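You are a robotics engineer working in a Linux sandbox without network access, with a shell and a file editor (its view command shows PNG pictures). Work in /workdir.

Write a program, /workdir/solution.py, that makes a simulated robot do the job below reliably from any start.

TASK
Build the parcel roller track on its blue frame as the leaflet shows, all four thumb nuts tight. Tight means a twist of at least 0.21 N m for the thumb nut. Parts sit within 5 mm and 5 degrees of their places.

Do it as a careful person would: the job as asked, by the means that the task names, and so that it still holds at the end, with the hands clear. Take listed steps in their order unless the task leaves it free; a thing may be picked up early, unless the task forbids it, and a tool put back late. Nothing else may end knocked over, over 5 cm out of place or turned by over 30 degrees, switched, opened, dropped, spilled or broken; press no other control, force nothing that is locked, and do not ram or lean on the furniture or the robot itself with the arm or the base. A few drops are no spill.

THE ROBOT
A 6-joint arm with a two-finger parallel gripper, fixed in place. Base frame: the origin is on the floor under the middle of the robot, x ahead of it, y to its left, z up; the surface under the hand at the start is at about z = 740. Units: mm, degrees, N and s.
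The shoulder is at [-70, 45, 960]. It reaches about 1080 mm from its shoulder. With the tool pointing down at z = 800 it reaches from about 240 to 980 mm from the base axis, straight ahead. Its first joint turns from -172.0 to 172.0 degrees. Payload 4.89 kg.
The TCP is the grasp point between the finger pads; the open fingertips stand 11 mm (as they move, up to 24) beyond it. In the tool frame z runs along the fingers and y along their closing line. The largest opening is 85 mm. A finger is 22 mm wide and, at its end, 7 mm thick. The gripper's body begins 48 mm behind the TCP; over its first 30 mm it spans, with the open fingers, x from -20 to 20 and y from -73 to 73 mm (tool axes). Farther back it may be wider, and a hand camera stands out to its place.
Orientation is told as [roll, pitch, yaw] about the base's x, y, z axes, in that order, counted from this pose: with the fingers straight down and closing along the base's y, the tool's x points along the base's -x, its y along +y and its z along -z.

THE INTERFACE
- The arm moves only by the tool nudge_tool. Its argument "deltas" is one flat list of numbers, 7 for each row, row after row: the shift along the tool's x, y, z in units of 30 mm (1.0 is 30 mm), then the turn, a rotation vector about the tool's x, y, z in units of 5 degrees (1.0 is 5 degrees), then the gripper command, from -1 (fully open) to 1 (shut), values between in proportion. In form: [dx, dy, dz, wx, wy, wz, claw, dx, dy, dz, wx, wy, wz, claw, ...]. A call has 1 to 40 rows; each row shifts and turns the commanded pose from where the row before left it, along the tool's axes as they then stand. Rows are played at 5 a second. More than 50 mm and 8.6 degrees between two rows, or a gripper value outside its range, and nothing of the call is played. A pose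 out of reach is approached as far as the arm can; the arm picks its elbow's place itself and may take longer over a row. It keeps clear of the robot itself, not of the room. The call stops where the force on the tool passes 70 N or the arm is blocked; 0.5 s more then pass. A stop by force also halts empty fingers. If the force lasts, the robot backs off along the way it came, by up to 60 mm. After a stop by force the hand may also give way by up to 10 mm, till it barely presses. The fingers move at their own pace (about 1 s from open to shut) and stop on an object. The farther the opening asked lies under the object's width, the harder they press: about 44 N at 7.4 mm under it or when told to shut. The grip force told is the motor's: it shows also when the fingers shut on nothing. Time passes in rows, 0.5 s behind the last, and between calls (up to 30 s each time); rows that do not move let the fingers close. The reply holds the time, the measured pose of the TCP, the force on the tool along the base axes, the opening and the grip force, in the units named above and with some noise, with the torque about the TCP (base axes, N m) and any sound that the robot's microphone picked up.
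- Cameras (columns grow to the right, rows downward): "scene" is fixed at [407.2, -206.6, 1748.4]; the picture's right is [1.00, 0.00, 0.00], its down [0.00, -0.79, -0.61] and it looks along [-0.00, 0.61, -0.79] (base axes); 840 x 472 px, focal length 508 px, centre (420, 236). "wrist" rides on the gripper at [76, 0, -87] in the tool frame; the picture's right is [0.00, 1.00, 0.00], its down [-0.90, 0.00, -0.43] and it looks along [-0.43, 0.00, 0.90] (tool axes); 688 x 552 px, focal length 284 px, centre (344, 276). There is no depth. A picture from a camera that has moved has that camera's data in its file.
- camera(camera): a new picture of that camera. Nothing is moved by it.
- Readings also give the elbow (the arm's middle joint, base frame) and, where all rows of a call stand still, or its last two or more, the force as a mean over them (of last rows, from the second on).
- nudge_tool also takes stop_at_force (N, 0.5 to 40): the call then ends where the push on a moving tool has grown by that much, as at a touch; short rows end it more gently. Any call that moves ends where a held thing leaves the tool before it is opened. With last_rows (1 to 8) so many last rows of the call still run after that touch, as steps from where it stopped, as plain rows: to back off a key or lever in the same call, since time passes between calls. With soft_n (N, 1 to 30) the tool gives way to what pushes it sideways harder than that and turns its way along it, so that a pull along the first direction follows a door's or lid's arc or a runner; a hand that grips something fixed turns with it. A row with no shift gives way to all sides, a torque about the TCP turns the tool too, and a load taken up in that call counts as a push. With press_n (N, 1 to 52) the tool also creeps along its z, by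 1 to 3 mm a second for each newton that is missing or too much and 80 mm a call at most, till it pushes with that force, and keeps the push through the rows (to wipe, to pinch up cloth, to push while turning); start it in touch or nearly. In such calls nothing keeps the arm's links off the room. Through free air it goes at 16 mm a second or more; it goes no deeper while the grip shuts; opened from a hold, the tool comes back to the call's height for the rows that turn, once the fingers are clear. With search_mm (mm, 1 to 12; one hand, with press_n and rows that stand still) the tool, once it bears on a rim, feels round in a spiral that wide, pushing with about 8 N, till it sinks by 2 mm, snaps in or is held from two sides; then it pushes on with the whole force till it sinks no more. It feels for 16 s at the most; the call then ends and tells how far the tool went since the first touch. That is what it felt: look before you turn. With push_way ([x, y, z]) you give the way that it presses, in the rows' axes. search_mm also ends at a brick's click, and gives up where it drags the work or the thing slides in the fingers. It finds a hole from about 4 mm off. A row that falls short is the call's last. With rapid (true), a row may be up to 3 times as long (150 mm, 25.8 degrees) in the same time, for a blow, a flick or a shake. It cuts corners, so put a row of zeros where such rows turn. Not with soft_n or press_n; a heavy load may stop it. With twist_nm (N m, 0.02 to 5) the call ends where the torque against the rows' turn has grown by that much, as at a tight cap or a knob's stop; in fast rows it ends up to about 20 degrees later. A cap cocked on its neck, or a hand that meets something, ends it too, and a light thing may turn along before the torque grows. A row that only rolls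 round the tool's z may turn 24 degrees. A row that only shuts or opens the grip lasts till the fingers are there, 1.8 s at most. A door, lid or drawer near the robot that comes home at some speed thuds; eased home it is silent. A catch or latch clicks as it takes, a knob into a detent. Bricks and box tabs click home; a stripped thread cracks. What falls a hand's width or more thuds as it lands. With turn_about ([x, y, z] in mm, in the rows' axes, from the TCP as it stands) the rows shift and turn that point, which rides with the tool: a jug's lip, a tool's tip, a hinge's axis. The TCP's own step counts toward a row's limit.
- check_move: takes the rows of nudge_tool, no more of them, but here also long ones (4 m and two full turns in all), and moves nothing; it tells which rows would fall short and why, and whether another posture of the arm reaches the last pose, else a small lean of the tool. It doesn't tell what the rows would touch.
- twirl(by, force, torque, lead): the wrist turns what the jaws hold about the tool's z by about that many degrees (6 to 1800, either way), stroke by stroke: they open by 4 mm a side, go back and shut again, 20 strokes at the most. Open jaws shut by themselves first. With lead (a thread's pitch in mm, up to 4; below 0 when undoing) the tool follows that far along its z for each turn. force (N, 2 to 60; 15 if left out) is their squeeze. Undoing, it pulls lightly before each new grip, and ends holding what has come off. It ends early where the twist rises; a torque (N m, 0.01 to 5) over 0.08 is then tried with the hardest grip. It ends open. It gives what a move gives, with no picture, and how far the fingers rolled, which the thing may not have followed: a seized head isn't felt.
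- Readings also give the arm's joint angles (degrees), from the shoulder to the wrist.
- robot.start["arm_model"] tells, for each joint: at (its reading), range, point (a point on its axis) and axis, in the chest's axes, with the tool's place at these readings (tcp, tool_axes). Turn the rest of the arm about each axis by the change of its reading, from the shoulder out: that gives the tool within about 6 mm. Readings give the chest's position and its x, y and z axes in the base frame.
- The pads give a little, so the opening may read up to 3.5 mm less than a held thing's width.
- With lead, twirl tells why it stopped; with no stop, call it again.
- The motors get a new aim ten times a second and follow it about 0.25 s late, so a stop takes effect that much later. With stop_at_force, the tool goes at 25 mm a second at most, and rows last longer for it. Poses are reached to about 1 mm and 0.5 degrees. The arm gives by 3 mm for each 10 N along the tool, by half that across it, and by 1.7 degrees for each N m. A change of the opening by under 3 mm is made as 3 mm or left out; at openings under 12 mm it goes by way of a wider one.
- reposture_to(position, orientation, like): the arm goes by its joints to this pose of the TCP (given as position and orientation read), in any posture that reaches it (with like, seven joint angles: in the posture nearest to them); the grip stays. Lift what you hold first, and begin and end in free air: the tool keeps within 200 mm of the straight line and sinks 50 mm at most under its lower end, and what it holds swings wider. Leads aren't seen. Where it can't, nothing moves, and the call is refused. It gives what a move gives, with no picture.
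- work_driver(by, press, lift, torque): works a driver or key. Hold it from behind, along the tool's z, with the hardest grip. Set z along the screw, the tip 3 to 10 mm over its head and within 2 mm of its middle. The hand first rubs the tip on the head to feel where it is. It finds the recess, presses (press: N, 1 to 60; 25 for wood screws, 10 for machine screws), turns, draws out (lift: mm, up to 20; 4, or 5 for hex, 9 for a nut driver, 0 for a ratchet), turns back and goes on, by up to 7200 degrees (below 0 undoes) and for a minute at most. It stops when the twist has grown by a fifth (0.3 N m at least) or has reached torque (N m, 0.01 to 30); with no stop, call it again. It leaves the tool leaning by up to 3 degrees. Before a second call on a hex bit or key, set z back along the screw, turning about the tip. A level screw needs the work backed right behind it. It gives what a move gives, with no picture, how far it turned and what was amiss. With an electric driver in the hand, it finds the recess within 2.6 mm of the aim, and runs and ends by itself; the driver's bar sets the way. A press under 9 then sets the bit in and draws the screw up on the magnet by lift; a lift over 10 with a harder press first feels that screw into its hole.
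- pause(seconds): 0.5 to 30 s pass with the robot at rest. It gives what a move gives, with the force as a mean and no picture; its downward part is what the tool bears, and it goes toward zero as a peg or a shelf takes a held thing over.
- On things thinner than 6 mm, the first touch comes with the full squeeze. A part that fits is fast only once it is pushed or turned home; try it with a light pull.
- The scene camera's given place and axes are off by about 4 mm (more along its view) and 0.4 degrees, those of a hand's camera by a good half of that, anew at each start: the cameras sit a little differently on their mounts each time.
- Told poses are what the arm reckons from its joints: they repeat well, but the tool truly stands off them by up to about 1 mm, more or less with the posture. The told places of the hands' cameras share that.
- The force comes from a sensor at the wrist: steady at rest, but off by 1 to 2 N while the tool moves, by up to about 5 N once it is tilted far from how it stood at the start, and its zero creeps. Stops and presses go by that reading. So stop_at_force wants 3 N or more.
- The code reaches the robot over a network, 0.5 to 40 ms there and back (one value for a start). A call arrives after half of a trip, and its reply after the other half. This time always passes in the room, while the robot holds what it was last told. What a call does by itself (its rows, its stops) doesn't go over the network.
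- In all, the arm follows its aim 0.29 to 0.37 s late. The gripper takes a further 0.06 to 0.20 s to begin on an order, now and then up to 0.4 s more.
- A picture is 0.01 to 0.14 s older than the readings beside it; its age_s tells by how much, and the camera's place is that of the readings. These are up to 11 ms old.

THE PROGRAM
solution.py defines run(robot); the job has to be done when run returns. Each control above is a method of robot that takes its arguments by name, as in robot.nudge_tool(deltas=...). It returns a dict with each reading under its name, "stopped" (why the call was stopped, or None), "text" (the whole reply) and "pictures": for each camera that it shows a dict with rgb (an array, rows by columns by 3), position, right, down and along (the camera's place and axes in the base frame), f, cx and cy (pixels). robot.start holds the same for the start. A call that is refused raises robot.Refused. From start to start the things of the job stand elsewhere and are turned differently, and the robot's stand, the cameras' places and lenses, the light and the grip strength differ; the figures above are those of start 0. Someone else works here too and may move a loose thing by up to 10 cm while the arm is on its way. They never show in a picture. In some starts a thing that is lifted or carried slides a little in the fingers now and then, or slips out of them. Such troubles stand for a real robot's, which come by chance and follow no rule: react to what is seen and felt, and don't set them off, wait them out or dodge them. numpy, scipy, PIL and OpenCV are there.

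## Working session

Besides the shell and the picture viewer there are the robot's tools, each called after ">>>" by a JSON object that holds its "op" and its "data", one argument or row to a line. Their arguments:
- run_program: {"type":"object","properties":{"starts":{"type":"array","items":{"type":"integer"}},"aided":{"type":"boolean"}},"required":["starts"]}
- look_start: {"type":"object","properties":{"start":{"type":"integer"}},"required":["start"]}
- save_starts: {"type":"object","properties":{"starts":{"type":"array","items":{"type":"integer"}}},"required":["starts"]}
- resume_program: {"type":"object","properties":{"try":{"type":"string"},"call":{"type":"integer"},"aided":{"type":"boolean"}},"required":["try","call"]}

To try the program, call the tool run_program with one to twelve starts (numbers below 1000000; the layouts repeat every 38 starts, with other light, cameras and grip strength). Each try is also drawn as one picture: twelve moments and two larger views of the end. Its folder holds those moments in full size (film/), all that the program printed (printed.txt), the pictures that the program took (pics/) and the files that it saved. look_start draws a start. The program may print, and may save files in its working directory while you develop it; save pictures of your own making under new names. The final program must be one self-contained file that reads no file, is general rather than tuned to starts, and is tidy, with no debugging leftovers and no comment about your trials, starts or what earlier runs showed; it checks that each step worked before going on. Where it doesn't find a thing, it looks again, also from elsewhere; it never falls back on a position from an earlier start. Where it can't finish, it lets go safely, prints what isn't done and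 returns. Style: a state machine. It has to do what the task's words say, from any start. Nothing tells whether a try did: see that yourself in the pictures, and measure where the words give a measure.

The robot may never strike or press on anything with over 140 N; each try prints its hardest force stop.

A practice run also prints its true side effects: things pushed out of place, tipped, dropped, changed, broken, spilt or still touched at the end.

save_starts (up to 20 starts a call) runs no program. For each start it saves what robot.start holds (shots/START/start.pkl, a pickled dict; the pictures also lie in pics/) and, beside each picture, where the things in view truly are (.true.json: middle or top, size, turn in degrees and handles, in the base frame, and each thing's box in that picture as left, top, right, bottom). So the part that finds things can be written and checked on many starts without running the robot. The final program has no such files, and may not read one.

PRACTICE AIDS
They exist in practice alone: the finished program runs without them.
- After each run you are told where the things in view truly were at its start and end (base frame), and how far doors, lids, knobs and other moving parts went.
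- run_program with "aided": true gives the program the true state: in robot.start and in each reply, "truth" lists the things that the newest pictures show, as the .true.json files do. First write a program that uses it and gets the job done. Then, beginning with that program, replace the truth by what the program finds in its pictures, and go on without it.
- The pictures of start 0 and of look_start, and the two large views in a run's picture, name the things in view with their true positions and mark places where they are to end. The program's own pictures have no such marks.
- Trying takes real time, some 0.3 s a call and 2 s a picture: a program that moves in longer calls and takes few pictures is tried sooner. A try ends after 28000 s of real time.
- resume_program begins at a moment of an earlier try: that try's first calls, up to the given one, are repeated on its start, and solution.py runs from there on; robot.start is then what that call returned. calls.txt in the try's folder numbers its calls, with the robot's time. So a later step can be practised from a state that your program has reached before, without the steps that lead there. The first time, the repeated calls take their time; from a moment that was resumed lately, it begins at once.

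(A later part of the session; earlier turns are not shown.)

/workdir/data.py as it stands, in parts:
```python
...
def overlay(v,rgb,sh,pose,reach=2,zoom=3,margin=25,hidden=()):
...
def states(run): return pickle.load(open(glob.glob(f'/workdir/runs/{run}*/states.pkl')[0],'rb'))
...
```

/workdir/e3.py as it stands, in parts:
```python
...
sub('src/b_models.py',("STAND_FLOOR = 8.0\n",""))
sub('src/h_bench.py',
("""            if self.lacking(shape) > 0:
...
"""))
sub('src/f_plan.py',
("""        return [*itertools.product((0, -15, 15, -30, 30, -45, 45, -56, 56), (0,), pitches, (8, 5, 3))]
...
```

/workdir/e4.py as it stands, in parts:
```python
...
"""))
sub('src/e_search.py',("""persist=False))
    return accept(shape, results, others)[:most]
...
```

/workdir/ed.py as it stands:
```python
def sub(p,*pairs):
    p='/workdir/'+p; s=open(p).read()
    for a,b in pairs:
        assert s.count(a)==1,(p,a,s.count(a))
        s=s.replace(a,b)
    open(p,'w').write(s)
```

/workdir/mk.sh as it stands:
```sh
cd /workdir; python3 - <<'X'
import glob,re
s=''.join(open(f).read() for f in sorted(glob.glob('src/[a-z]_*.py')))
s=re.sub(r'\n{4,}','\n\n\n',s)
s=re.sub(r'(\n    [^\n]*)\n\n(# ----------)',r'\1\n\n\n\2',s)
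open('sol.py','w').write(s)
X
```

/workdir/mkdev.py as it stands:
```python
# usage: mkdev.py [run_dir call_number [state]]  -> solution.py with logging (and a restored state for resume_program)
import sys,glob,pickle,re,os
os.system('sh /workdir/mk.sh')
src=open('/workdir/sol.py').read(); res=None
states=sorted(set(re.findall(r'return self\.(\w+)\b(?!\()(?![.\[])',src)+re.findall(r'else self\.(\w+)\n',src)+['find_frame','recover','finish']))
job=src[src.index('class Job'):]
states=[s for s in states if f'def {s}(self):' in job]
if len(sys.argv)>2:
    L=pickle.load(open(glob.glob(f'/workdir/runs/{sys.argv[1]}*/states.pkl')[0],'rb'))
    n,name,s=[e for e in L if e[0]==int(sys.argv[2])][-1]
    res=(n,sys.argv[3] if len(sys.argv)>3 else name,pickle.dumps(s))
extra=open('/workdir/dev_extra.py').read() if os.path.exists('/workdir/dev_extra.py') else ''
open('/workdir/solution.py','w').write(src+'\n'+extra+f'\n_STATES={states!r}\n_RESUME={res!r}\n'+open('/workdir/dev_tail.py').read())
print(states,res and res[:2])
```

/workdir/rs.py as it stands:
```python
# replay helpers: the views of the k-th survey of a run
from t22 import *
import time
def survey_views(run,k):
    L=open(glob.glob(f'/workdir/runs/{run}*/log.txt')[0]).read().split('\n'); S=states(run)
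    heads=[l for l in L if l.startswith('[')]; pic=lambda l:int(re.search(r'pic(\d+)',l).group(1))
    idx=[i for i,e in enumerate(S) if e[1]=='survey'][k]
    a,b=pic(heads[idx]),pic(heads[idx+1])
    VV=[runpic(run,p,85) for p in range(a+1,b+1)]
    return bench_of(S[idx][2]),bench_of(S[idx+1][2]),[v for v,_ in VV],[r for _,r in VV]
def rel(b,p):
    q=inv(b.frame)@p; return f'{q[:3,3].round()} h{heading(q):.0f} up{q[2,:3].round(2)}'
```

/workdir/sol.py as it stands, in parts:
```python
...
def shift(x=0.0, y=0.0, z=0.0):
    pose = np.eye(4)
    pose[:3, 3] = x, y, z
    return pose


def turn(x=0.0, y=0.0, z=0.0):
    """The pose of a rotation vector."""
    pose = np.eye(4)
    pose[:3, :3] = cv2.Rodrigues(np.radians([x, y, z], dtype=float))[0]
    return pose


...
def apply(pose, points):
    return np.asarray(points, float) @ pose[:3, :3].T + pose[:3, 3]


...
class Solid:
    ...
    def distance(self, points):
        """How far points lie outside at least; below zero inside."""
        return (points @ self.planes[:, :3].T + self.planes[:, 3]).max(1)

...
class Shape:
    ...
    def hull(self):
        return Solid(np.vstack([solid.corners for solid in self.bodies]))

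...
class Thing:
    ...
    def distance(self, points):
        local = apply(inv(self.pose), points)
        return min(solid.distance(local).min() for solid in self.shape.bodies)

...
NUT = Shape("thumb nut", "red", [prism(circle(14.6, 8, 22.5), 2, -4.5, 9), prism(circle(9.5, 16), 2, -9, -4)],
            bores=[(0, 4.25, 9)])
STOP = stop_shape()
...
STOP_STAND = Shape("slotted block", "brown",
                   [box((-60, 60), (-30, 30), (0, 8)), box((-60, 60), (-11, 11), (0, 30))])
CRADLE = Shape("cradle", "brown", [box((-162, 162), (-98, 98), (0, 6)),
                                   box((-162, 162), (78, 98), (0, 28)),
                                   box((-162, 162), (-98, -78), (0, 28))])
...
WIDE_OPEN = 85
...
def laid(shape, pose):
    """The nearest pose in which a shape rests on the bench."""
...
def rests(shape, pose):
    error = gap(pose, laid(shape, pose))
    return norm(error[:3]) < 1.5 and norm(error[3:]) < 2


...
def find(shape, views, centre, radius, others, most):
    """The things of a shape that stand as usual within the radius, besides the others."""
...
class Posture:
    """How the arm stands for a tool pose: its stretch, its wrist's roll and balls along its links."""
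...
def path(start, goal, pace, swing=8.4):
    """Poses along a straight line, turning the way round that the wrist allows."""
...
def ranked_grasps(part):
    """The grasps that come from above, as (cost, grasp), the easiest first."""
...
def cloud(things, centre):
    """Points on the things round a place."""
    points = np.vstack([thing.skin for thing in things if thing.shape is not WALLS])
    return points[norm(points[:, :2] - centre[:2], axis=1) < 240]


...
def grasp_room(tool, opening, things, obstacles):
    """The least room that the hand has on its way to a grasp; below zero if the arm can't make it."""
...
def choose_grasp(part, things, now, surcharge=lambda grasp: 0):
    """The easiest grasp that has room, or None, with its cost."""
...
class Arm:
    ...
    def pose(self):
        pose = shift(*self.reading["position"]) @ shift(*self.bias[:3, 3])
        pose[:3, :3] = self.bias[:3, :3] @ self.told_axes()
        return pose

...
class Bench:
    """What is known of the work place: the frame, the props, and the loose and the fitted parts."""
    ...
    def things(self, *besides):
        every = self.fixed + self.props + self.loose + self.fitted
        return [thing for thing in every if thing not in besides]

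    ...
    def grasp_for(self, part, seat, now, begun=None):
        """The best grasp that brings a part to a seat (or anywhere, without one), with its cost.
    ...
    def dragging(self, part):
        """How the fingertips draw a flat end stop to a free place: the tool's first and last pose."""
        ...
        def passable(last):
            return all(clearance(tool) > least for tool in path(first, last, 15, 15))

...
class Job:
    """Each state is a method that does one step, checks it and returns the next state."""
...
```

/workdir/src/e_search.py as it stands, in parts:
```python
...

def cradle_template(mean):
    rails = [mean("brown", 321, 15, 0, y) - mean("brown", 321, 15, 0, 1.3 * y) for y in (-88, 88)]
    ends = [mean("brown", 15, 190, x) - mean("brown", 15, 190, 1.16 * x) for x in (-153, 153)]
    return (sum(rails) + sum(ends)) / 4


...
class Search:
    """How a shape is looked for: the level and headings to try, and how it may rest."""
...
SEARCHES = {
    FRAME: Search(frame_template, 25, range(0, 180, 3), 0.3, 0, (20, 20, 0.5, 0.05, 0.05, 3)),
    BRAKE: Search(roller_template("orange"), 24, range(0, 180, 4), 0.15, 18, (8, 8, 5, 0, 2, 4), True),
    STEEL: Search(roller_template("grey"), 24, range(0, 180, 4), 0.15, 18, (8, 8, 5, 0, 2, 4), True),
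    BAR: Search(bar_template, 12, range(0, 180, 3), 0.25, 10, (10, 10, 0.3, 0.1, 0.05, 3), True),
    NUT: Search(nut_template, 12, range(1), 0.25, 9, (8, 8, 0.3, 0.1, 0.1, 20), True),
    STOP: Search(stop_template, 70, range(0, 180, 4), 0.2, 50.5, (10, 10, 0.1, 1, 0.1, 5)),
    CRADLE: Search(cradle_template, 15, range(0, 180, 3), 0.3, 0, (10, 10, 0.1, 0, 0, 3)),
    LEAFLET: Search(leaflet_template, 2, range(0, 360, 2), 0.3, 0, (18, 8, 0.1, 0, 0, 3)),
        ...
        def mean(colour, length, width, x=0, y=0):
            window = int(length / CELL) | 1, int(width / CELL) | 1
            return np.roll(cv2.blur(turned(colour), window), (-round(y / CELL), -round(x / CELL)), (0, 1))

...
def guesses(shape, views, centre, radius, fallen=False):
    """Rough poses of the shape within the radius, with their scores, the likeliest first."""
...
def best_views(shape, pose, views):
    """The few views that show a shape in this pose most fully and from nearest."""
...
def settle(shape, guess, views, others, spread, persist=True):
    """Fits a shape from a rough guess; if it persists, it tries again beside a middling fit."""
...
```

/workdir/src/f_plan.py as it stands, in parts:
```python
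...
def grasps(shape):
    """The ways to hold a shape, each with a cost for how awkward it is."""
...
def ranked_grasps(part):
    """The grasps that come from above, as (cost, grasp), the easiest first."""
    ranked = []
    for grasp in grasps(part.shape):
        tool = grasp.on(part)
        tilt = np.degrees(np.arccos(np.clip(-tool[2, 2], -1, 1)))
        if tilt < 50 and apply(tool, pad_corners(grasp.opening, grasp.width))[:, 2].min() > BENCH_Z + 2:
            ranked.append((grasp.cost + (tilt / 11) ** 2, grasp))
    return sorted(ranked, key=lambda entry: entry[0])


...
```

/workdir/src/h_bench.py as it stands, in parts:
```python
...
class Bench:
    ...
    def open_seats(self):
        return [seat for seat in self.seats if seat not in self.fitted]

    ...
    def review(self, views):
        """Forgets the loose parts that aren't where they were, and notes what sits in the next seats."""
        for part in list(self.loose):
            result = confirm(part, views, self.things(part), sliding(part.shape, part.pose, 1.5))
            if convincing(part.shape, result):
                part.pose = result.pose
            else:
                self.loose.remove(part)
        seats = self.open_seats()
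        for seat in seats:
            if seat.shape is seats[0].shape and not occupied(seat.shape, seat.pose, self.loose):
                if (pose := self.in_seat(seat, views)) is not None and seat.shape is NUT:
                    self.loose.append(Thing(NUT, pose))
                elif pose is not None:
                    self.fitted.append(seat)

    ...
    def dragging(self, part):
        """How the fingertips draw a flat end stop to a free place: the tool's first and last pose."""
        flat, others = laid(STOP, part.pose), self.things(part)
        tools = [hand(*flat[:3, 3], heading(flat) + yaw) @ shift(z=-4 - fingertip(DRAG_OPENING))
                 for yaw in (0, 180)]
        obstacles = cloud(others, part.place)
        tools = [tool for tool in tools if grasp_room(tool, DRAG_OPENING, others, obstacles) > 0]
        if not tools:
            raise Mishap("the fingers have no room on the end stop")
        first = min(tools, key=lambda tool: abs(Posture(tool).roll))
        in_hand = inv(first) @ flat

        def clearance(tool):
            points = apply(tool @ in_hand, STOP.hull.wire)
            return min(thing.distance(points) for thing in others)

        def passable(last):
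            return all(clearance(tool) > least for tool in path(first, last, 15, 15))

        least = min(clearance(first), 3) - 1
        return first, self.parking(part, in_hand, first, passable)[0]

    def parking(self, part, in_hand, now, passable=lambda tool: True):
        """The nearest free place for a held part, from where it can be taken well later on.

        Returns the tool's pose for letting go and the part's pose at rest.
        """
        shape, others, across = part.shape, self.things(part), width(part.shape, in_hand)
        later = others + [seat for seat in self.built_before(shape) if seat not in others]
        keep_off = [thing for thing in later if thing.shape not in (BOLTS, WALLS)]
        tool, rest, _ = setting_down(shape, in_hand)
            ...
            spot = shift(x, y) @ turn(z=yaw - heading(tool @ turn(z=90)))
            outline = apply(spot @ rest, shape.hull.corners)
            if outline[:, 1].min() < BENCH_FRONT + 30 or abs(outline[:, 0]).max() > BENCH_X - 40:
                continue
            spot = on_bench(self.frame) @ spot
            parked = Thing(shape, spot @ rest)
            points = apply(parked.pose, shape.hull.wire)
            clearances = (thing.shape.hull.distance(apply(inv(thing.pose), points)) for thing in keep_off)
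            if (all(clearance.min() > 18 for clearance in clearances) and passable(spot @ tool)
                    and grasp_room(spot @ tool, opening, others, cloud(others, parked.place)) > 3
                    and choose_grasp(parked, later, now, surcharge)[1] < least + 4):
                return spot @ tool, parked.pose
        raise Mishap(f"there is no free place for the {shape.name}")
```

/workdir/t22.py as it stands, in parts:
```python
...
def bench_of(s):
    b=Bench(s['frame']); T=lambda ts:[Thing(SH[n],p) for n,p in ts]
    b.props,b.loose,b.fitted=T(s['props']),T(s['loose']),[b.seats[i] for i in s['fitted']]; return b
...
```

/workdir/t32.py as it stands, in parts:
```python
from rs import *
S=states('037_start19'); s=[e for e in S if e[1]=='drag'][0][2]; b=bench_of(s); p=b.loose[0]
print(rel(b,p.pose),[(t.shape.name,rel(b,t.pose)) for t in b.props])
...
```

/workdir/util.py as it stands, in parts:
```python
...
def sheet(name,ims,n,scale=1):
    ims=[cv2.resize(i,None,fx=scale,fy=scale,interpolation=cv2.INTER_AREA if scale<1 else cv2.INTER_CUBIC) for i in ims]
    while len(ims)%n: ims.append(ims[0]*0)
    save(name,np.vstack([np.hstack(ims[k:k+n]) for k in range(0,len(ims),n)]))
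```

View /workdir/v/s.png

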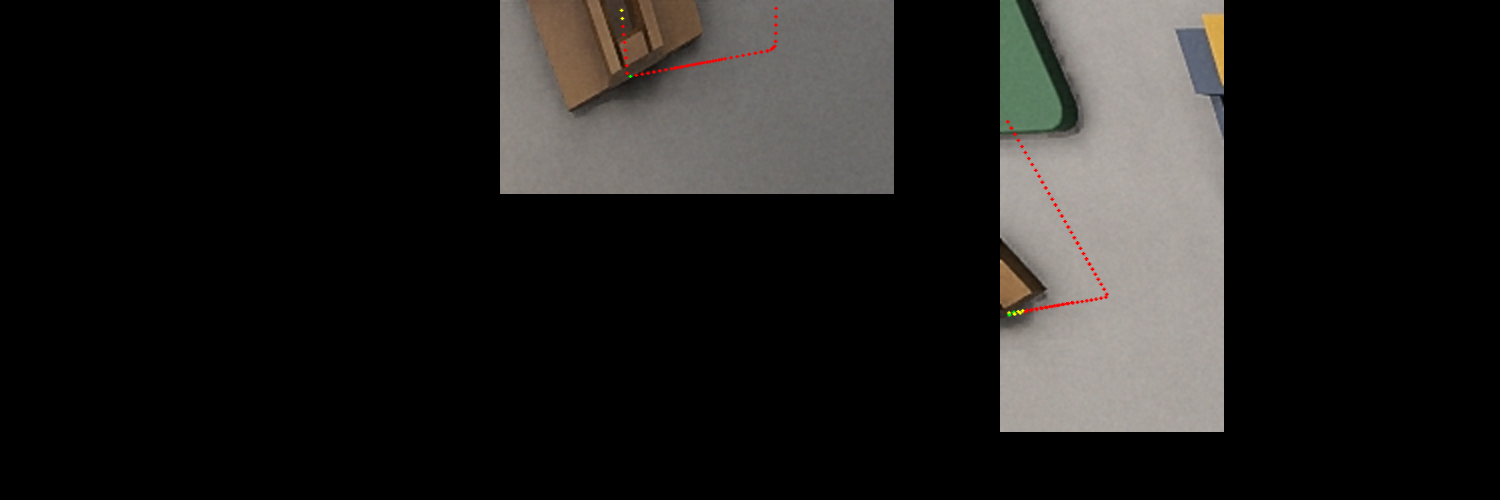

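```bash
cd /workdir; python3 - <<'E'
from ed import sub
sub('src/e_search.py',('''def cradle_template(mean):''','''def block_template(mean):
    return 2 * mean("brown", 117, 57) - 2 * mean("brown", 147, 87)


def cradle_template(mean):'''),('''    CRADLE: Search(''','''    STOP_STAND: Search(block_template, 10, range(0, 180, 4), 0.3, 0, (10, 10, 0.1, 0, 0, 5)),
    CRADLE: Search('''))
E
sh mk.sh; cat > t33.py <<'E'
from rs import *
ims=[]
for run,k in [('037_start19',0),('035_start30',-1),('035_start6',-2),('035_start8',-1),('035_start4',-1),('035_start12',-1),('036_start191',0),('036_start201',1)]:
    try: b0,b,V,R=survey_views(run,k)
    except Exception as e: print(run,e); continue
    st=[t for t in b.props if t.shape is STOP_STAND][0]; t=time.time()
    g=guesses(STOP_STAND,V,st.place,100)
    print(run,rel(b,st.pose)[:24],[(round(float(s),2),rel(b,p)[:24]) for s,p in g[:2]])
    if g:
        r=settle(STOP_STAND,g[0][1],V,b.things(st),SEARCHES[STOP_STAND].spread); print('   ',rel(b,r.pose)[:24],round(r.agreement,2),r.marks,round(time.time()-t,1))
        v=best_views(STOP_STAND,r.pose,V)[-1]; ims.append(overlay(v,R[V.index(v)],STOP_STAND,r.pose,zoom=2,margin=30))
sheet('s.png',pad(ims,380,380),4)
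E
python3 t33.py
```

```text
037_start19 [335. -50.   0.] h-82 up [(0.78, '[377. -40.   0.] h-65 up'), (0.58, '[379. -40.   0.] h-85 up')]
    [378. -41.   0.] h-65 up 0.95 482 0.3
035_start30 [432.  -9.   0.] h110 up [(0.76, '[432.  -9.   0.] h109 up'), (0.59, '[432.  -5.   0.] h129 up')]
    [432.  -9.   0.] h110 up 0.93 293 0.2
035_start6 [376.  86.   1.] h98 up[ [(0.69, '[376.  86.   1.] h97 up['), (0.56, '[374.  85.   1.] h117 up')]
    [376.  87.   1.] h98 up[ 0.91 516 0.2
035_start8 [369.  40.   1.] h-63 up [(0.52, '[367.  38.   1.] h-61 up'), (0.42, '[363.  33.   1.] h139 up')]
    [370.  40.   1.] h-62 up 0.88 415 0.2
035_start4 [394.  64.   1.] h-105 u [(0.66, '[394.  64.   1.] h-106 u'), (0.48, '[397.  68.   1.] h94 up[')]
    [394.  65.   1.] h-105 u 0.95 364 0.2
035_start12 [417.  12.   1.] h-98 up [(0.5, '[417.   9.   1.] h-98 up'), (0.42, '[403.   9.   1.] h102 up')]
    [416.  13.   1.] h-98 up 0.96 317 0.2
036_start191 [380. -33.  -1.] h100 up [(0.5, '[380. -33.  -1.] h102 up'), (0.34, '[389. -34.  -1.] h-98 up')]
    [380. -32.  -0.] h100 up 0.91 423 0.2
036_start201 [374.  36.   0.] h-97 up [(0.57, '[373.  33.   0.] h-98 up'), (0.39, '[371.  35.   0.] h102 up')]
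    [374.  36.   0.] h-97 up 0.99 428 0.2
```

View /workdir/v/s.png

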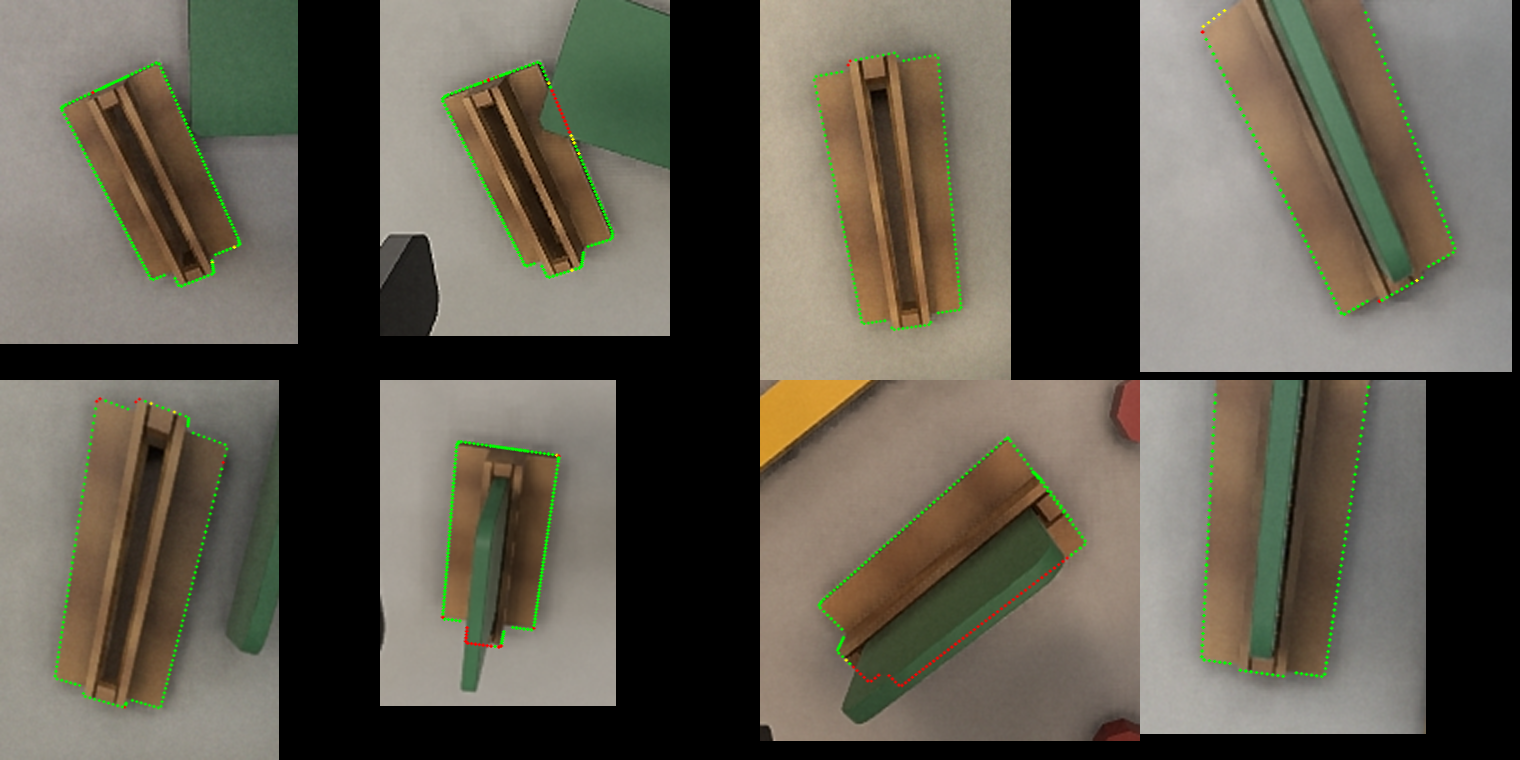

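```bash
cd /workdir; python3 - <<'E'
from ed import sub
sub('src/h_bench.py',('''        """Forgets the loose parts that aren't where they were, and notes what sits in the next seats."""
''','''        """Forgets the loose parts that aren't where they were, and notes what sits in the next seats.

        The slotted block is light, so it is measured anew as well.
        """
'''),('''        seats = self.open_seats()
        for seat in seats:
            if seat.shape is seats[0].shape''','''        for block in (prop for prop in self.props if prop.shape is STOP_STAND):
            for found in find(STOP_STAND, views, block.place, 100, self.things(block), 1):
                block.pose = found.pose
        seats = self.open_seats()
        for seat in seats:
            if seat.shape is seats[0].shape'''))
sub('src/f_plan.py',('''    ranked = []
    for grasp in grasps(part.shape):
        tool''','''    ranked, resting = [], rests(part.shape, part.pose)
    for grasp in grasps(part.shape):
        if grasp.width == WIDE_OPEN and not resting:
            continue
        tool'''))
E
sed -i 's/^if len(sys.argv)>2:/if len(sys.argv)>2:/' mkdev.py; grep -n "choose end stop" runs/035_start19/log.txt; python3 mkdev.py 035_start19 415 survey
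```

```text
344:[663s #415 pic126 cpu90] choose end stop [335. -50.  85.]
357:[720s #447 pic139 cpu98] choose end stop [ 274. -111.    7.]
361:[759s #469 pic150 cpu99] choose end stop [ 317. -118.    4.]
['approach', 'calibrate', 'carry', 'check', 'choose', 'drag', 'find_frame', 'finish', 'lift', 'park', 'recover', 'set_in', 'start_thread', 'survey', 'take', 'tighten'] (415, 'survey')
```

>>> {"op": "resume_program", "data": {
  "try": "035_start19",
  "call": 415
}}

```text
start 19: the program ran to its end; ended at 942 s after 157 calls; force stops 0; side effects: none; picture: runs/038_start19/film.png
truly, at the start (base frame, mm): steel roller middle [778.0, -241.0, 763.0], turned -52.0 degrees; steel roller middle [630.0, -54.0, 763.0], turned -52.0 degrees; steel roller middle [689.0, -129.0, 763.0], turned -52.0 degrees; brake roller middle [749.0, -204.0, 763.0], turned -52.0 degrees; steel roller middle [659.0, -91.0, 763.0], turned -52.0 degrees; steel roller middle [719.0, -166.0, 763.0], turned -52.0 degrees; brake roller middle [600.0, -17.0, 763.0], turned -52.0 degrees; guide bar middle [218.0, -488.0, 750.0], turned 125.0 degrees; guide bar middle [284.0, -721.0, 750.0], turned -133.0 degrees; end stop middle [128.0, -566.0, 790.0], turned -127.0 degrees; thumb nut middle [12.0, -501.0, 749.0], turned -3.0 degrees; thumb nut middle [24.0, -601.0, 749.0], turned 69.0 degrees; thumb nut middle [452.0, -481.0, 749.0], turned 105.0 degrees; thumb nut middle [132.0, -747.0, 749.0], turned -161.0 degrees; roller cradle middle [689.0, -129.0, 754.0], turned -52.0 degrees
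truly, at the end (base frame, mm): steel roller middle [334.0, -429.0, 775.0], turned -135.0 degrees; steel roller middle [498.0, -267.0, 775.0], turned -135.0 degrees; steel roller middle [432.0, -332.0, 775.0], turned -135.0 degrees; brake roller middle [302.0, -461.0, 775.0], turned -135.0 degrees; steel roller middle [465.0, -300.0, 775.0], turned -135.0 degrees; steel roller middle [367.0, -396.0, 775.0], turned -135.0 degrees; brake roller middle [400.0, -364.0, 775.0], turned -135.0 degrees; guide bar middle [337.0, -303.0, 795.0], turned -135.0 degrees; guide bar middle [462.0, -427.0, 795.0], turned -135.0 degrees; end stop middle [128.0, -480.0, 748.0], turned 61.0 degrees; thumb nut middle [256.0, -383.0, 821.0], turned -7.0 degrees; thumb nut middle [380.0, -508.0, 821.0], turned 82.0 degrees; thumb nut middle [419.0, -221.0, 821.0], turned 38.0 degrees; thumb nut middle [543.0, -345.0, 821.0], turned -97.0 degrees; leaflet middle [621.0, -602.0, 873.0], turned -135.0 degrees; slotted block middle [125.0, -569.0, 755.0], turned -124.0 degrees
drag: there is no free place for the end stop
drag: there is no free place for the end stop
drag: there is no free place for the end stop
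drag: there is no free place for the end stop
drag: there is no free place for the end stop
drag: there is no free place for the end stop
drag: there is no free place for the end stop
Not fitted: end stop
END sim 942s real 209s cpu 53 calls 572 pics 78
```

```bash
cd /workdir; cat > t32.py <<'E'
from rs import *
import collections
S=states('038_start19'); s=[e for e in S if e[1]=='drag'][0][2]; b=bench_of(s); p=b.loose[0]
print(rel(b,p.pose),[(t.shape.name,rel(b,t.pose)) for t in b.props])
op=b.parking
def pk(part,in_hand,now,passable):
    print('first',rel(b,now),vars(Posture(now))['roll'],in_hand.round(2))
    def ps(t):
        r=passable(t); C[r]+=1
        if r and C[r]<25:
            o=b.things(part); P=Thing(STOP,t@in_hand); print(rel(b,P.pose),round(grasp_room(t,85,o,cloud(o,P.place)),1),choose_grasp(P,o,now)[1],[b.grasp_for(P,u,now)[1] for u in b.stopovers])
        return r
    print('least',ranked_grasps(Thing(STOP,now@in_hand))[0][0])
    return op(part,in_hand,now,ps)
C=collections.Counter(); b.parking=pk
try: print(b.dragging(p))
except Mishap as e: print(e)
print(C)
E
python3 t32.py
```

```text
[ 274. -110.    8.] h-83 up[-0.02  1.   -0.07] [('leaflet', '[ 11. 231.   0.] h0 up[-0. -0.  1.]'), ('cradle', '[-380.  -35.    0.] h-97 up[ 0. -0.  1.]'), ('slotted block', '[339. -50.   0.] h-79 up[ 0. -0.  1.]')]
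first [ 274. -110.   30.] h-83 up[ 0.  0. -1.] -60.071138226981226 [[ 1.   -0.   -0.   -0.  ]
 [ 0.    0.    1.    0.  ]
 [-0.   -1.   -0.   25.99]
 [ 0.    0.    0.    1.  ]]
least 14.812460973370055
there is no free place for the end stop
Counter({False: 1121})
```

```bash
cd /workdir; cat >> t32.py <<'E'
flat=laid(STOP,p.pose); o=b.things(p)
for d in [(0,0),(0,-15),(-15,0),(-15,-15),(15,-15),(0,-40)]:
    P=apply(b.frame@shift(*d)@inv(b.frame)@flat,STOP.hull.wire); print(d,[(t.shape.name[:5],round(float(t.distance(P)),1)) for t in o if t.distance(P)<40])
E
python3 t32.py | tail -6
```

```text
(0, 0) [('slott', -0.4)]
(0, -15) [('slott', 2.5)]
(-15, 0) [('frame', 26.9), ('slott', 14.3)]
(-15, -15) [('frame', 26.9), ('slott', 17.2)]
(15, -15) [('slott', -1.3)]
(0, -40) [('slott', 7.2)]
```

```bash
cd /workdir; cat > t32.py <<'E'
from rs import *
S=states('038_start19'); s=[e for e in S if e[1]=='drag'][0][2]; b=bench_of(s); p=b.loose[0]
op=b.parking; n=[0]
def pk(part,in_hand,now,passable):
    def ps(t):
        n[0]+=1
        if n[0]<6:
            print(rel(b,t),passable(t),[round(float(min(o.distance(apply(q@in_hand,STOP.hull.wire)) for o in b.things(part))),1) for q in [now,*path(now,t,15,15)]])
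        return passable(t)
    return op(part,in_hand,now,ps)
b.parking=pk
try: print(b.dragging(p))
except Mishap as e: print(e)
E
python3 t32.py
```

```text
[440. -80.  30.] h-83 up[ 0.  0. -1.] False [-0.4, -1.3, -8.0, -8.0, -8.0, -8.0, -7.5, -7.8, -8.0, -4.0, -1.3, 6.0, 19.3]
[440. -60.  30.] h-83 up[ 0.  0. -1.] False [-0.4, -1.3, -8.0, -8.0, -8.0, -8.0, -8.0, -8.0, -8.0, -4.0, -0.8, 8.0, 22.4]
[440. -40.  30.] h-83 up[ 0.  0. -1.] False [-0.4, -1.3, -8.0, -8.0, -7.5, -8.0, -8.0, -8.0, -8.0, -8.0, -4.0, -1.0, 12.6, 26.2]
[440. -60.  30.] h-90 up[ 0.  0. -1.] False [-0.4, -1.3, -8.0, -8.0, -8.0, -8.0, -8.0, -8.0, -8.0, -4.0, -0.0, 4.2, 18.2]
[ 460. -120.   30.] h-83 up[ 0.  0. -1.] False [-0.4, -1.3, -8.0, -8.0, -8.0, -7.5, -8.0, -8.0, -8.0, -4.0, -1.7, 6.7, 20.1, 33.1]
there is no free place for the end stop
```

```bash
cd /workdir; python3 - <<'E'
from ed import sub
sub('src/h_bench.py',("def parking(self, part, in_hand, now, passable=lambda tool: True):","def parking(self, part, in_hand, now, margin=18, passable=lambda tool: True):"),
("clearance.min() > 18 for","clearance.min() > margin for"),("self.parking(part, in_hand, first, passable)[0]","self.parking(part, in_hand, first, 5, passable)[0]"))
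E
sh mk.sh; cat > t32.py <<'E'
from rs import *
S=states('038_start19'); s=[e for e in S if e[1]=='drag'][0][2]; b=bench_of(s); p=b.loose[0]
print([rel(b,t) for t in b.dragging(p)])
E
python3 t32.py && python3 mkdev.py 035_start19 415 survey
```

```text
['[ 274. -110.   30.] h-83 up[ 0.  0. -1.]', '[ 260. -120.   30.] h180 up[ 0. -0. -1.]']
['approach', 'calibrate', 'carry', 'check', 'choose', 'drag', 'find_frame', 'finish', 'lift', 'park', 'recover', 'set_in', 'start_thread', 'survey', 'take', 'tighten'] (415, 'survey')
```

>>> {"op": "resume_program", "data": {
  "try": "035_start19",
  "call": 415
}}

```text
start 19: the program ran to its end; ended at 817 s after 89 calls; force stops 0; side effects: none; picture: runs/039_start19/film.png
truly, at the start (base frame, mm): steel roller middle [778.0, -241.0, 763.0], turned -52.0 degrees; steel roller middle [630.0, -54.0, 763.0], turned -52.0 degrees; steel roller middle [689.0, -129.0, 763.0], turned -52.0 degrees; brake roller middle [749.0, -204.0, 763.0], turned -52.0 degrees; steel roller middle [659.0, -91.0, 763.0], turned -52.0 degrees; steel roller middle [719.0, -166.0, 763.0], turned -52.0 degrees; brake roller middle [600.0, -17.0, 763.0], turned -52.0 degrees; guide bar middle [218.0, -488.0, 750.0], turned 125.0 degrees; guide bar middle [284.0, -721.0, 750.0], turned -133.0 degrees; end stop middle [128.0, -566.0, 790.0], turned -127.0 degrees; thumb nut middle [12.0, -501.0, 749.0], turned -3.0 degrees; thumb nut middle [24.0, -601.0, 749.0], turned 69.0 degrees; thumb nut middle [452.0, -481.0, 749.0], turned 105.0 degrees; thumb nut middle [132.0, -747.0, 749.0], turned -161.0 degrees; roller cradle middle [689.0, -129.0, 754.0], turned -52.0 degrees
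truly, at the end (base frame, mm): steel roller middle [334.0, -429.0, 775.0], turned -135.0 degrees; steel roller middle [498.0, -267.0, 775.0], turned -135.0 degrees; steel roller middle [432.0, -332.0, 775.0], turned -135.0 degrees; brake roller middle [302.0, -461.0, 775.0], turned -135.0 degrees; steel roller middle [465.0, -300.0, 775.0], turned -135.0 degrees; steel roller middle [367.0, -396.0, 775.0], turned -135.0 degrees; brake roller middle [400.0, -364.0, 775.0], turned -135.0 degrees; guide bar middle [337.0, -303.0, 795.0], turned -135.0 degrees; guide bar middle [462.0, -427.0, 795.0], turned -135.0 degrees; end stop middle [277.0, -488.0, 794.0], turned -135.0 degrees; thumb nut middle [256.0, -383.0, 821.0], turned -7.0 degrees; thumb nut middle [380.0, -508.0, 821.0], turned 82.0 degrees; thumb nut middle [419.0, -221.0, 821.0], turned 38.0 degrees; thumb nut middle [543.0, -345.0, 821.0], turned -97.0 degrees; leaflet middle [621.0, -602.0, 873.0], turned -135.0 degrees; slotted block middle [125.0, -569.0, 755.0], turned -124.0 degrees
The track is built and its four thumb nuts are tight.
END sim 817s real 106s cpu 19 calls 504 pics 33
```

```bash
cd /workdir; cut -c1-170 runs/039_start19/log.txt | grep -v "feel touch" | head -60
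```

```text
[0s #416 pic0 cpu1] survey end stop [ 274. -111.    8.]
[696s #438 pic11 cpu2] choose end stop [ 274. -111.    8.]
[696s #438 pic11 cpu2] drag end stop [ 274. -111.    8.]
      #440 nudge_tool {'stop_at_force': 5} rows=10 z=769.8 F=[-1.5, 1.9, 3.1] T=[-0.18, -0.22, 0.01] w=44.9 stopped in row 10: touch
      #441 nudge_tool {'press_n': 10} rows=21 z=769.6 F=[-2.4, 0.3, 8.7] T=[0.0, -0.23, -0.12] w=45.2 
[709s #442 pic11 cpu3] survey end stop [ 274. -111.    8.]
      review end stop [ 0.5  -0.    2.85 -0.    0.16  0.  ] agree 0.03 0.03/468
      fallen end stop [ 260. -138.    4.] 163 up [-0. -1.  0.] agree 0.96
[742s #464 pic22 cpu17] choose end stop [ 274. -111.    8.]
[742s #464 pic22 cpu18] approach end stop [ 260. -138.    4.]
      follow end stop True [ 0.3   0.03  0.05 -0.   -0.03 -0.  ] agree 0.99/146
      follow end stop True [ 0.1   0.04 -0.23 -0.    0.06 -0.  ] agree 0.98/146
[761s #468 pic24 cpu18] take end stop [ 259. -137.    4.]
      #470 nudge_tool {'stop_at_force': 8} rows=10 z=759.4 F=[-2.9, 1.4, 0.2] T=[-0.14, -0.35, 0.2] w=84.6 stopped in row 10: touch
[768s #472 pic24 cpu18] lift end stop [ 259. -137.    4.]
      #473 nudge_tool {'stop_at_force': 20} rows=8 z=792.1 F=[-2.4, 1.8, -2.1] T=[-0.21, -0.24, 0.19] w=84.6 
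[771s #474 pic24 cpu18] carry end stop [ 259. -137.    4.]
[776s #475 pic24 cpu18] set_in end stop [ 259. -137.    4.]
      pic25 in hand True [-0.67  1.58 -0.11 -0.07  0.03  0.09] agree 0.98/129 w=84.6 F=[0.9, -0.8, 0.8]
      pic26 in hand True [-0.11  0.17  0.02 -0.07  0.04 -0.07] agree 0.98/128 w=84.6 F=[-0.6, -0.8, 1.3]
      #480 nudge_tool {'stop_at_force': 6} rows=11 z=821.8 F=[-0.5, -0.6, 2.7] T=[-0.1, 0.04, 0.04] w=84.6 stopped in row 11: touch
[783s #481 pic26 cpu18] check end stop [175.  -0.  96.]
      in_seat end stop [-0.4   0.85 -0.04  0.23  0.    0.09] agree 1.00 1.00/97
[785s #483 pic27 cpu18] choose end stop [175.  -0.  96.]
[785s #483 pic27 cpu18] approach end stop [174.   0.  62.]
      follow end stop True [ 0.   -1.25  0.59 -0.37  0.    0.  ] agree 0.88/125
      follow end stop True [ 0.    0.13 -0.35  0.18 -0.   -0.01] agree 0.86/125
[792s #487 pic29 cpu19] take end stop [175.  -0.  62.]
      #489 nudge_tool {'stop_at_force': 8} rows=10 z=841.7 F=[-1.6, 1.7, 1.7] T=[-0.08, -0.13, -0.01] w=30.4 
[798s #491 pic29 cpu19] lift end stop [175.  -0.  62.]
      #492 nudge_tool {'stop_at_force': 20} rows=8 z=875.8 F=[-0.6, 2.3, -0.1] T=[-0.19, -0.04, -0.15] w=8.2 
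[801s #493 pic29 cpu19] carry end stop [175.  -0.  62.]
[805s #494 pic29 cpu19] set_in end stop [175.  -0.  62.]
      pic30 in hand True [ 0.07 -0.07 -0.17  0.18  0.   -0.06] agree 0.85/67 w=8.2 F=[-2.7, 0.0, -0.7]
      pic31 in hand True [-0.24 -0.47 -0.99  0.13 -0.41 -0.56] agree 0.89/62 w=8.2 F=[-2.0, -0.1, -0.9]
      #499 nudge_tool {'stop_at_force': 6} rows=11 z=825.4 F=[-3.1, 0.2, 2.8] T=[0.1, -0.19, -0.18] w=8.2 
[813s #500 pic31 cpu19] check end stop [175.  -0.  88.]
      in_seat end stop [ 0.79  0.29 -0.5   0.    0.21  0.39] agree 0.96 0.96/129
[815s #502 pic32 cpu19] choose end stop [175.  -0.  88.]
[815s #502 pic32 cpu19] finish end stop [175.  -0.  88.]
The track is built and its four thumb nuts are tight.
END sim 817s real 106s cpu 19 calls 504 pics 33
```

```bash
cd /workdir; cat > flip_extra.py <<'E'
# ---- test harness: turns one nut upside down, then lets the job cope with it
_SIM_LIMIT = 1200; _MISHAPS = 4
_ch, _pk, _fo = Job.choose, Job.park, Bench.follow
def choose(self):
    b = self.bench
    if not hasattr(self, 'lies'):
        self.lies = 2; b.fitted = b.seats[:9]
    nuts = [p for p in b.loose if p.shape is NUT]
    if self.lies:
        odd = [p for p in nuts if p.pose[2, 2] < .9]
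        if self.lies == 1 and not odd: print('sabotage failed'); return self.finish
        part = odd[0] if odd else min(nuts, key=lambda p: abs(apply(inv(b.frame), p.place)[0] - 300))
        self.lies -= 1; part.pose = part.pose @ turn(x=180); part.lie = True; part.fallen = True
        self.part, self.seat, self.grasp = part, None, None
        return self.approach
    print('nuts up', [round(float(p.pose[2, 2]), 1) for p in nuts])
    if all(p.pose[2, 2] > .9 for p in nuts) and len(nuts) == 4: return self.finish
    return _ch(self)
def park(self):
    nxt = _pk(self)
    if getattr(self.part, 'lie', 0):
        self.bench.loose.remove(self.part); self.bench.fallen.add(NUT); return self.survey
    return nxt
def follow(self, part, view):
    if not getattr(part, 'lie', 0): return _fo(self, part, view)
    part.pose = part.pose @ turn(x=180); part.fallen = False; ok = _fo(self, part, view)
    part.pose = part.pose @ turn(x=180); part.fallen = True; return ok
Job.choose, Job.park, Bench.follow = choose, park, follow
E
cp flip_extra.py dev_extra.py; python3 mkdev.py
```

```text
['approach', 'calibrate', 'carry', 'check', 'choose', 'drag', 'find_frame', 'finish', 'lift', 'park', 'recover', 'set_in', 'start_thread', 'survey', 'take', 'tighten'] None
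```

>>> {"op": "run_program", "data": {
  "starts": [0,1,2,5],
  "aided": true
}}

```text
start 0: the program ran to its end; ended at 974 s after 302 calls; force stops 0; side effects: none; picture: runs/040_start0/film.png
truly, at the start (base frame, mm): steel roller middle [241.0, 912.0, 754.0], turned -146.0 degrees; steel roller middle [34.0, 635.0, 763.0], turned 56.0 degrees; steel roller middle [260.0, 378.0, 754.0], turned -136.0 degrees; brake roller middle [141.0, 793.0, 763.0], turned 56.0 degrees; steel roller middle [61.0, 674.0, 763.0], turned 56.0 degrees; steel roller middle [114.0, 754.0, 763.0], turned 56.0 degrees; brake roller middle [7.0, 595.0, 763.0], turned 56.0 degrees; guide bar middle [495.0, 315.0, 750.0], turned 48.0 degrees; guide bar middle [516.0, 257.0, 750.0], turned 48.0 degrees; end stop middle [699.0, 293.0, 790.0], turned -62.0 degrees; thumb nut middle [381.0, 365.0, 749.0], turned 93.0 degrees; thumb nut middle [784.0, 240.0, 749.0], turned -128.0 degrees; thumb nut middle [425.0, 414.0, 749.0], turned 143.0 degrees; thumb nut middle [546.0, 117.0, 749.0], turned -139.0 degrees; roller cradle middle [87.0, 714.0, 754.0], turned 56.0 degrees
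truly, at the end (base frame, mm): steel roller middle [241.0, 912.0, 754.0], turned -146.0 degrees; steel roller middle [34.0, 635.0, 763.0], turned 56.0 degrees; steel roller middle [260.0, 378.0, 754.0], turned -136.0 degrees; brake roller middle [141.0, 793.0, 763.0], turned 56.0 degrees; steel roller middle [61.0, 674.0, 763.0], turned 56.0 degrees; steel roller middle [114.0, 754.0, 763.0], turned 56.0 degrees; guide bar middle [495.0, 315.0, 750.0], turned 48.0 degrees; guide bar middle [516.0, 257.0, 750.0], turned 48.0 degrees; end stop middle [699.0, 293.0, 790.0], turned -62.0 degrees; thumb nut middle [381.0, 365.0, 749.0], turned 93.0 degrees; thumb nut middle [345.0, 614.0, 814.0], turned -113.0 degrees; thumb nut middle [425.0, 414.0, 749.0], turned 143.0 degrees; thumb nut middle [508.0, 451.0, 814.0], turned -67.0 degrees; leaflet middle [611.0, 677.0, 873.0], turned -40.0 degrees; slotted block middle [699.0, 293.0, 755.0], turned -62.0 degrees; roller cradle middle [87.0, 714.0, 754.0], turned 56.0 degrees
nuts up [1.0, 1.0, 0.0]
nuts up [1.0, 1.0, 1.0]
nuts up [1.0, 1.0]
choose: no thumb nut can be taken
nuts up [1.0, 1.0]
choose: no thumb nut can be taken
nuts up [1.0, 1.0]
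choose: no thumb nut can be taken
nuts up [1.0, 1.0]
choose: no thumb nut can be taken
Not fitted: thumb nut, thumb nut, end stop
END sim 974s real 791s cpu 232 calls 302 pics 114

start 1: the program ran to its end; ended at 1184 s after 315 calls; force stops 0; side effects: none; picture: runs/040_start1/film.png
truly, at the start (base frame, mm): steel roller middle [674.0, 550.0, 763.0], turned 0.0 degrees; steel roller middle [434.0, 550.0, 763.0], turned 0.0 degrees; steel roller middle [530.0, 550.0, 763.0], turned 0.0 degrees; brake roller middle [626.0, 550.0, 763.0], turned 0.0 degrees; steel roller middle [482.0, 550.0, 763.0], turned 0.0 degrees; steel roller middle [801.0, 578.0, 754.0], turned -19.0 degrees; brake roller middle [344.0, 480.0, 754.0], turned -180.0 degrees; guide bar middle [525.0, 29.0, 750.0], turned -1.0 degrees; guide bar middle [545.0, -249.0, 750.0], turned -176.0 degrees; end stop middle [508.0, -155.0, 790.0], turned -80.0 degrees; thumb nut middle [474.0, -22.0, 749.0], turned 102.0 degrees; thumb nut middle [374.0, 154.0, 749.0], turned -16.0 degrees; thumb nut middle [670.0, -43.0, 749.0], turned 158.0 degrees; thumb nut middle [397.0, -178.0, 749.0], turned -105.0 degrees; slotted block middle [508.0, -155.0, 755.0], turned -80.0 degrees; leaflet middle [839.0, 151.0, 873.0], turned -96.0 degrees
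truly, at the end (base frame, mm): steel roller middle [674.0, 550.0, 763.0], turned 0.0 degrees; steel roller middle [434.0, 550.0, 763.0], turned 0.0 degrees; steel roller middle [530.0, 550.0, 763.0], turned 0.0 degrees; brake roller middle [626.0, 550.0, 763.0], turned 0.0 degrees; steel roller middle [482.0, 550.0, 763.0], turned 0.0 degrees; steel roller middle [801.0, 578.0, 754.0], turned -19.0 degrees; brake roller middle [344.0, 480.0, 754.0], turned -180.0 degrees; guide bar middle [525.0, 29.0, 750.0], turned -1.0 degrees; guide bar middle [545.0, -249.0, 750.0], turned -176.0 degrees; end stop middle [541.0, 51.0, 794.0], turned 90.0 degrees; thumb nut middle [452.0, 340.0, 814.0], turned -113.0 degrees; thumb nut middle [628.0, 340.0, 814.0], turned -23.0 degrees; thumb nut middle [452.0, 110.0, 814.0], turned -23.0 degrees; thumb nut middle [628.0, 110.0, 814.0], turned -23.0 degrees; leaflet middle [839.0, 151.0, 873.0], turned -96.0 degrees; roller cradle middle [530.0, 550.0, 754.0], turned 0.0 degrees
nuts up [1.0, 1.0, 1.0, -1.0]
nuts up [1.0, 1.0, 1.0, -0.0]
nuts up [1.0, 1.0, -0.0]
nuts up [1.0, -0.0]
nuts up [-0.0]
nuts up [1.0]
nuts up []
nuts up []
The track is built and its four thumb nuts are tight.
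END sim 1184s real 787s cpu 101 calls 315 pics 104

start 2: the program ran to its end; ended at 1244 s after 282 calls; force stops 0; side effects: none; picture: runs/040_start2/film.png
truly, at the start (base frame, mm): steel roller middle [796.0, 479.0, 754.0], turned 173.0 degrees; steel roller middle [494.0, 191.0, 754.0], turned -143.0 degrees; steel roller middle [478.0, 486.0, 763.0], turned 8.0 degrees; brake roller middle [573.0, 499.0, 763.0], turned 8.0 degrees; steel roller middle [431.0, 479.0, 763.0], turned 8.0 degrees; steel roller middle [526.0, 492.0, 763.0], turned 8.0 degrees; brake roller middle [336.0, 466.0, 763.0], turned 8.0 degrees; guide bar middle [483.0, -35.0, 750.0], turned -7.0 degrees; guide bar middle [510.0, -114.0, 750.0], turned -3.0 degrees; end stop middle [657.0, -229.0, 790.0], turned -114.0 degrees; thumb nut middle [490.0, -288.0, 749.0], turned -65.0 degrees; thumb nut middle [368.0, -187.0, 749.0], turned -175.0 degrees; thumb nut middle [417.0, -296.0, 749.0], turned -140.0 degrees; thumb nut middle [315.0, -196.0, 749.0], turned 43.0 degrees; roller cradle middle [478.0, 486.0, 754.0], turned 8.0 degrees
truly, at the end (base frame, mm): steel roller middle [796.0, 479.0, 754.0], turned 173.0 degrees; steel roller middle [494.0, 191.0, 754.0], turned -143.0 degrees; steel roller middle [478.0, 486.0, 763.0], turned 8.0 degrees; brake roller middle [573.0, 499.0, 763.0], turned 8.0 degrees; steel roller middle [431.0, 479.0, 763.0], turned 8.0 degrees; steel roller middle [526.0, 492.0, 763.0], turned 8.0 degrees; brake roller middle [336.0, 466.0, 763.0], turned 8.0 degrees; guide bar middle [483.0, -35.0, 750.0], turned -7.0 degrees; guide bar middle [510.0, -114.0, 750.0], turned -3.0 degrees; end stop middle [657.0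, -229.0, 790.0], turned -114.0 degrees; thumb nut middle [578.0, 290.0, 814.0], turned -23.0 degrees; thumb nut middle [402.0, 60.0, 814.0], turned 38.0 degrees; thumb nut middle [578.0, 60.0, 814.0], turned -67.0 degrees; slotted block middle [657.0, -229.0, 755.0], turned -114.0 degrees; leaflet middle [809.0, 105.0, 873.0], turned -85.0 degrees; roller cradle middle [478.0, 486.0, 754.0], turned 8.0 degrees
nuts up [1.0, 1.0, 1.0, -1.0]
nuts up [1.0, 1.0, 1.0, 0.0]
nuts up [1.0, 1.0, 0.0]
nuts up [1.0, 0.0]
nuts up [0.0]
nuts up [1.0]
Traceback (most recent call last):
TimeoutError: sim time
END sim 1244s real 1006s cpu 301 calls 282 pics 91

start 5: the program ran to its end; ended at 1242 s after 291 calls; force stops 0; side effects: none; picture: runs/040_start5/film.png
truly, at the start (base frame, mm): steel roller middle [857.0, -311.0, 754.0], turned 150.0 degrees; steel roller middle [561.0, -48.0, 763.0], turned -36.0 degrees; steel roller middle [639.0, -104.0, 763.0], turned -36.0 degrees; brake roller middle [717.0, -160.0, 763.0], turned -36.0 degrees; steel roller middle [409.0, -312.0, 754.0], turned 146.0 degrees; steel roller middle [678.0, -132.0, 763.0], turned -36.0 degrees; brake roller middle [522.0, -20.0, 763.0], turned -36.0 degrees; guide bar middle [233.0, -507.0, 750.0], turned -53.0 degrees; guide bar middle [191.0, -556.0, 750.0], turned -45.0 degrees; end stop middle [88.0, -607.0, 790.0], turned -137.0 degrees; thumb nut middle [165.0, -682.0, 749.0], turned 127.0 degrees; thumb nut middle [238.0, -704.0, 749.0], turned 156.0 degrees; thumb nut middle [-3.0, -645.0, 749.0], turned -177.0 degrees; thumb nut middle [256.0, -297.0, 749.0], turned 170.0 degrees; roller cradle middle [639.0, -104.0, 754.0], turned -36.0 degrees
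truly, at the end (base frame, mm): steel roller middle [857.0, -311.0, 754.0], turned 150.0 degrees; steel roller middle [561.0, -48.0, 763.0], turned -36.0 degrees; brake roller middle [717.0, -160.0, 763.0], turned -36.0 degrees; steel roller middle [409.0, -312.0, 754.0], turned 146.0 degrees; brake roller middle [522.0, -20.0, 763.0], turned -36.0 degrees; guide bar middle [233.0, -507.0, 750.0], turned -53.0 degrees; guide bar middle [191.0, -556.0, 750.0], turned -45.0 degrees; end stop middle [88.0, -607.0, 790.0], turned -137.0 degrees; thumb nut middle [256.0, -383.0, 818.0], turned 148.0 degrees; thumb nut middle [419.0, -221.0, 814.0], turned -158.0 degrees; thumb nut middle [380.0, -508.0, 814.0], turned -22.0 degrees; slotted block middle [88.0, -607.0, 755.0], turned -137.0 degrees; leaflet middle [533.0, -648.0, 873.0], turned -138.0 degrees
nuts up [1.0, 1.0, 1.0, -1.0]
nuts up [1.0, 1.0, 1.0, 0.0]
nuts up [1.0, 1.0, 0.0]
nuts up [1.0, 0.0]
nuts up [1.0, 0.0]
nuts up [0.0]
nuts up [1.0]
Traceback (most recent call last):
TimeoutError: sim time
END sim 1242s real 1033s cpu 348 calls 291 pics 92
```

```bash
cd /workdir; grep "^\[\|fallen\|^[a-z]" runs/040_start5/log.txt | grep -v "lift\|take\|carry\|set_in\|start_thread" | cut -c1-110 | head -70
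```

```text
[0s #0 pic0 cpu1] find_frame  
[4s #3 pic2 cpu3] calibrate  
[23s #15 pic8 cpu8] survey  
[43s #27 pic14 cpu32] choose  
[43s #27 pic14 cpu32] approach thumb nut [354. 127.   9.]
[81s #37 pic16 cpu32] park thumb nut [354. 127.   9.]
[95s #43 pic16 cpu33] survey thumb nut [360. 120.  13.]
      fallen thumb nut [365. 120.  13.] 19 up [ 1.  0. -0.] agree 0.95
[130s #65 pic27 cpu48] choose thumb nut [360. 120.  13.]
[130s #65 pic27 cpu48] approach thumb nut [365. 120.  13.]
[161s #75 pic29 cpu48] park thumb nut [365. 119.  13.]
[173s #81 pic29 cpu49] survey thumb nut [360. 120.   9.]
      fallen thumb nut [358. 120.   9.] 136 up [-0. -0. -1.] agree 1.00
[208s #103 pic40 cpu68] choose thumb nut [360. 120.   9.]
nuts up [1.0, 1.0, 1.0, -1.0]
[208s #103 pic40 cpu105] approach thumb nut [358. 120.   9.]
[252s #113 pic42 cpu106] park thumb nut [358. 119.   9.]
[267s #119 pic42 cpu107] survey thumb nut [360. 120.  13.]
[301s #141 pic53 cpu109] choose thumb nut [363. 120.  13.]
nuts up [1.0, 1.0, 1.0, 0.0]
[301s #141 pic53 cpu146] approach thumb nut [391.  60.   9.]
[364s #161 pic58 cpu147] tighten thumb nut [-115.   88.   95.]
[520s #164 pic58 cpu147] check thumb nut [-115.   88.   95.]
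[521s #166 pic59 cpu148] choose thumb nut [-115.   88.   95.]
nuts up [1.0, 1.0, 0.0]
[521s #166 pic59 cpu183] approach thumb nut [  54. -149.    9.]
[585s #186 pic64 cpu184] tighten thumb nut [116.  88.  96.]
[750s #189 pic64 cpu184] check thumb nut [116.  88.  96.]
[751s #191 pic65 cpu184] choose thumb nut [116.  88.  96.]
nuts up [1.0, 0.0]
[751s #191 pic65 cpu225] approach thumb nut [483. -86.   9.]
[796s #202 pic68 cpu225] park thumb nut [483. -86.  43.]
[809s #207 pic68 cpu229] choose thumb nut [480. -40.   9.]
nuts up [1.0, 0.0]
[809s #207 pic68 cpu269] approach thumb nut [480. -40.   9.]
[869s #227 pic73 cpu270] tighten thumb nut [-115.  -89.   95.]
[1025s #230 pic73 cpu270] check thumb nut [-115.  -89.   95.]
[1026s #232 pic74 cpu270] choose thumb nut [-115.  -89.   95.]
nuts up [0.0]
[1026s #232 pic74 cpu309] approach thumb nut [363. 120.  13.]
[1072s #242 pic76 cpu309] park thumb nut [362. 120.  13.]
[1084s #248 pic76 cpu309] survey thumb nut [360. 120.   9.]
[1119s #270 pic87 cpu311] choose thumb nut [363. 120.   9.]
nuts up [1.0]
[1119s #270 pic87 cpu347] approach thumb nut [363. 120.   9.]
[1178s #290 pic92 cpu348] tighten thumb nut [115. -88.  96.]
```

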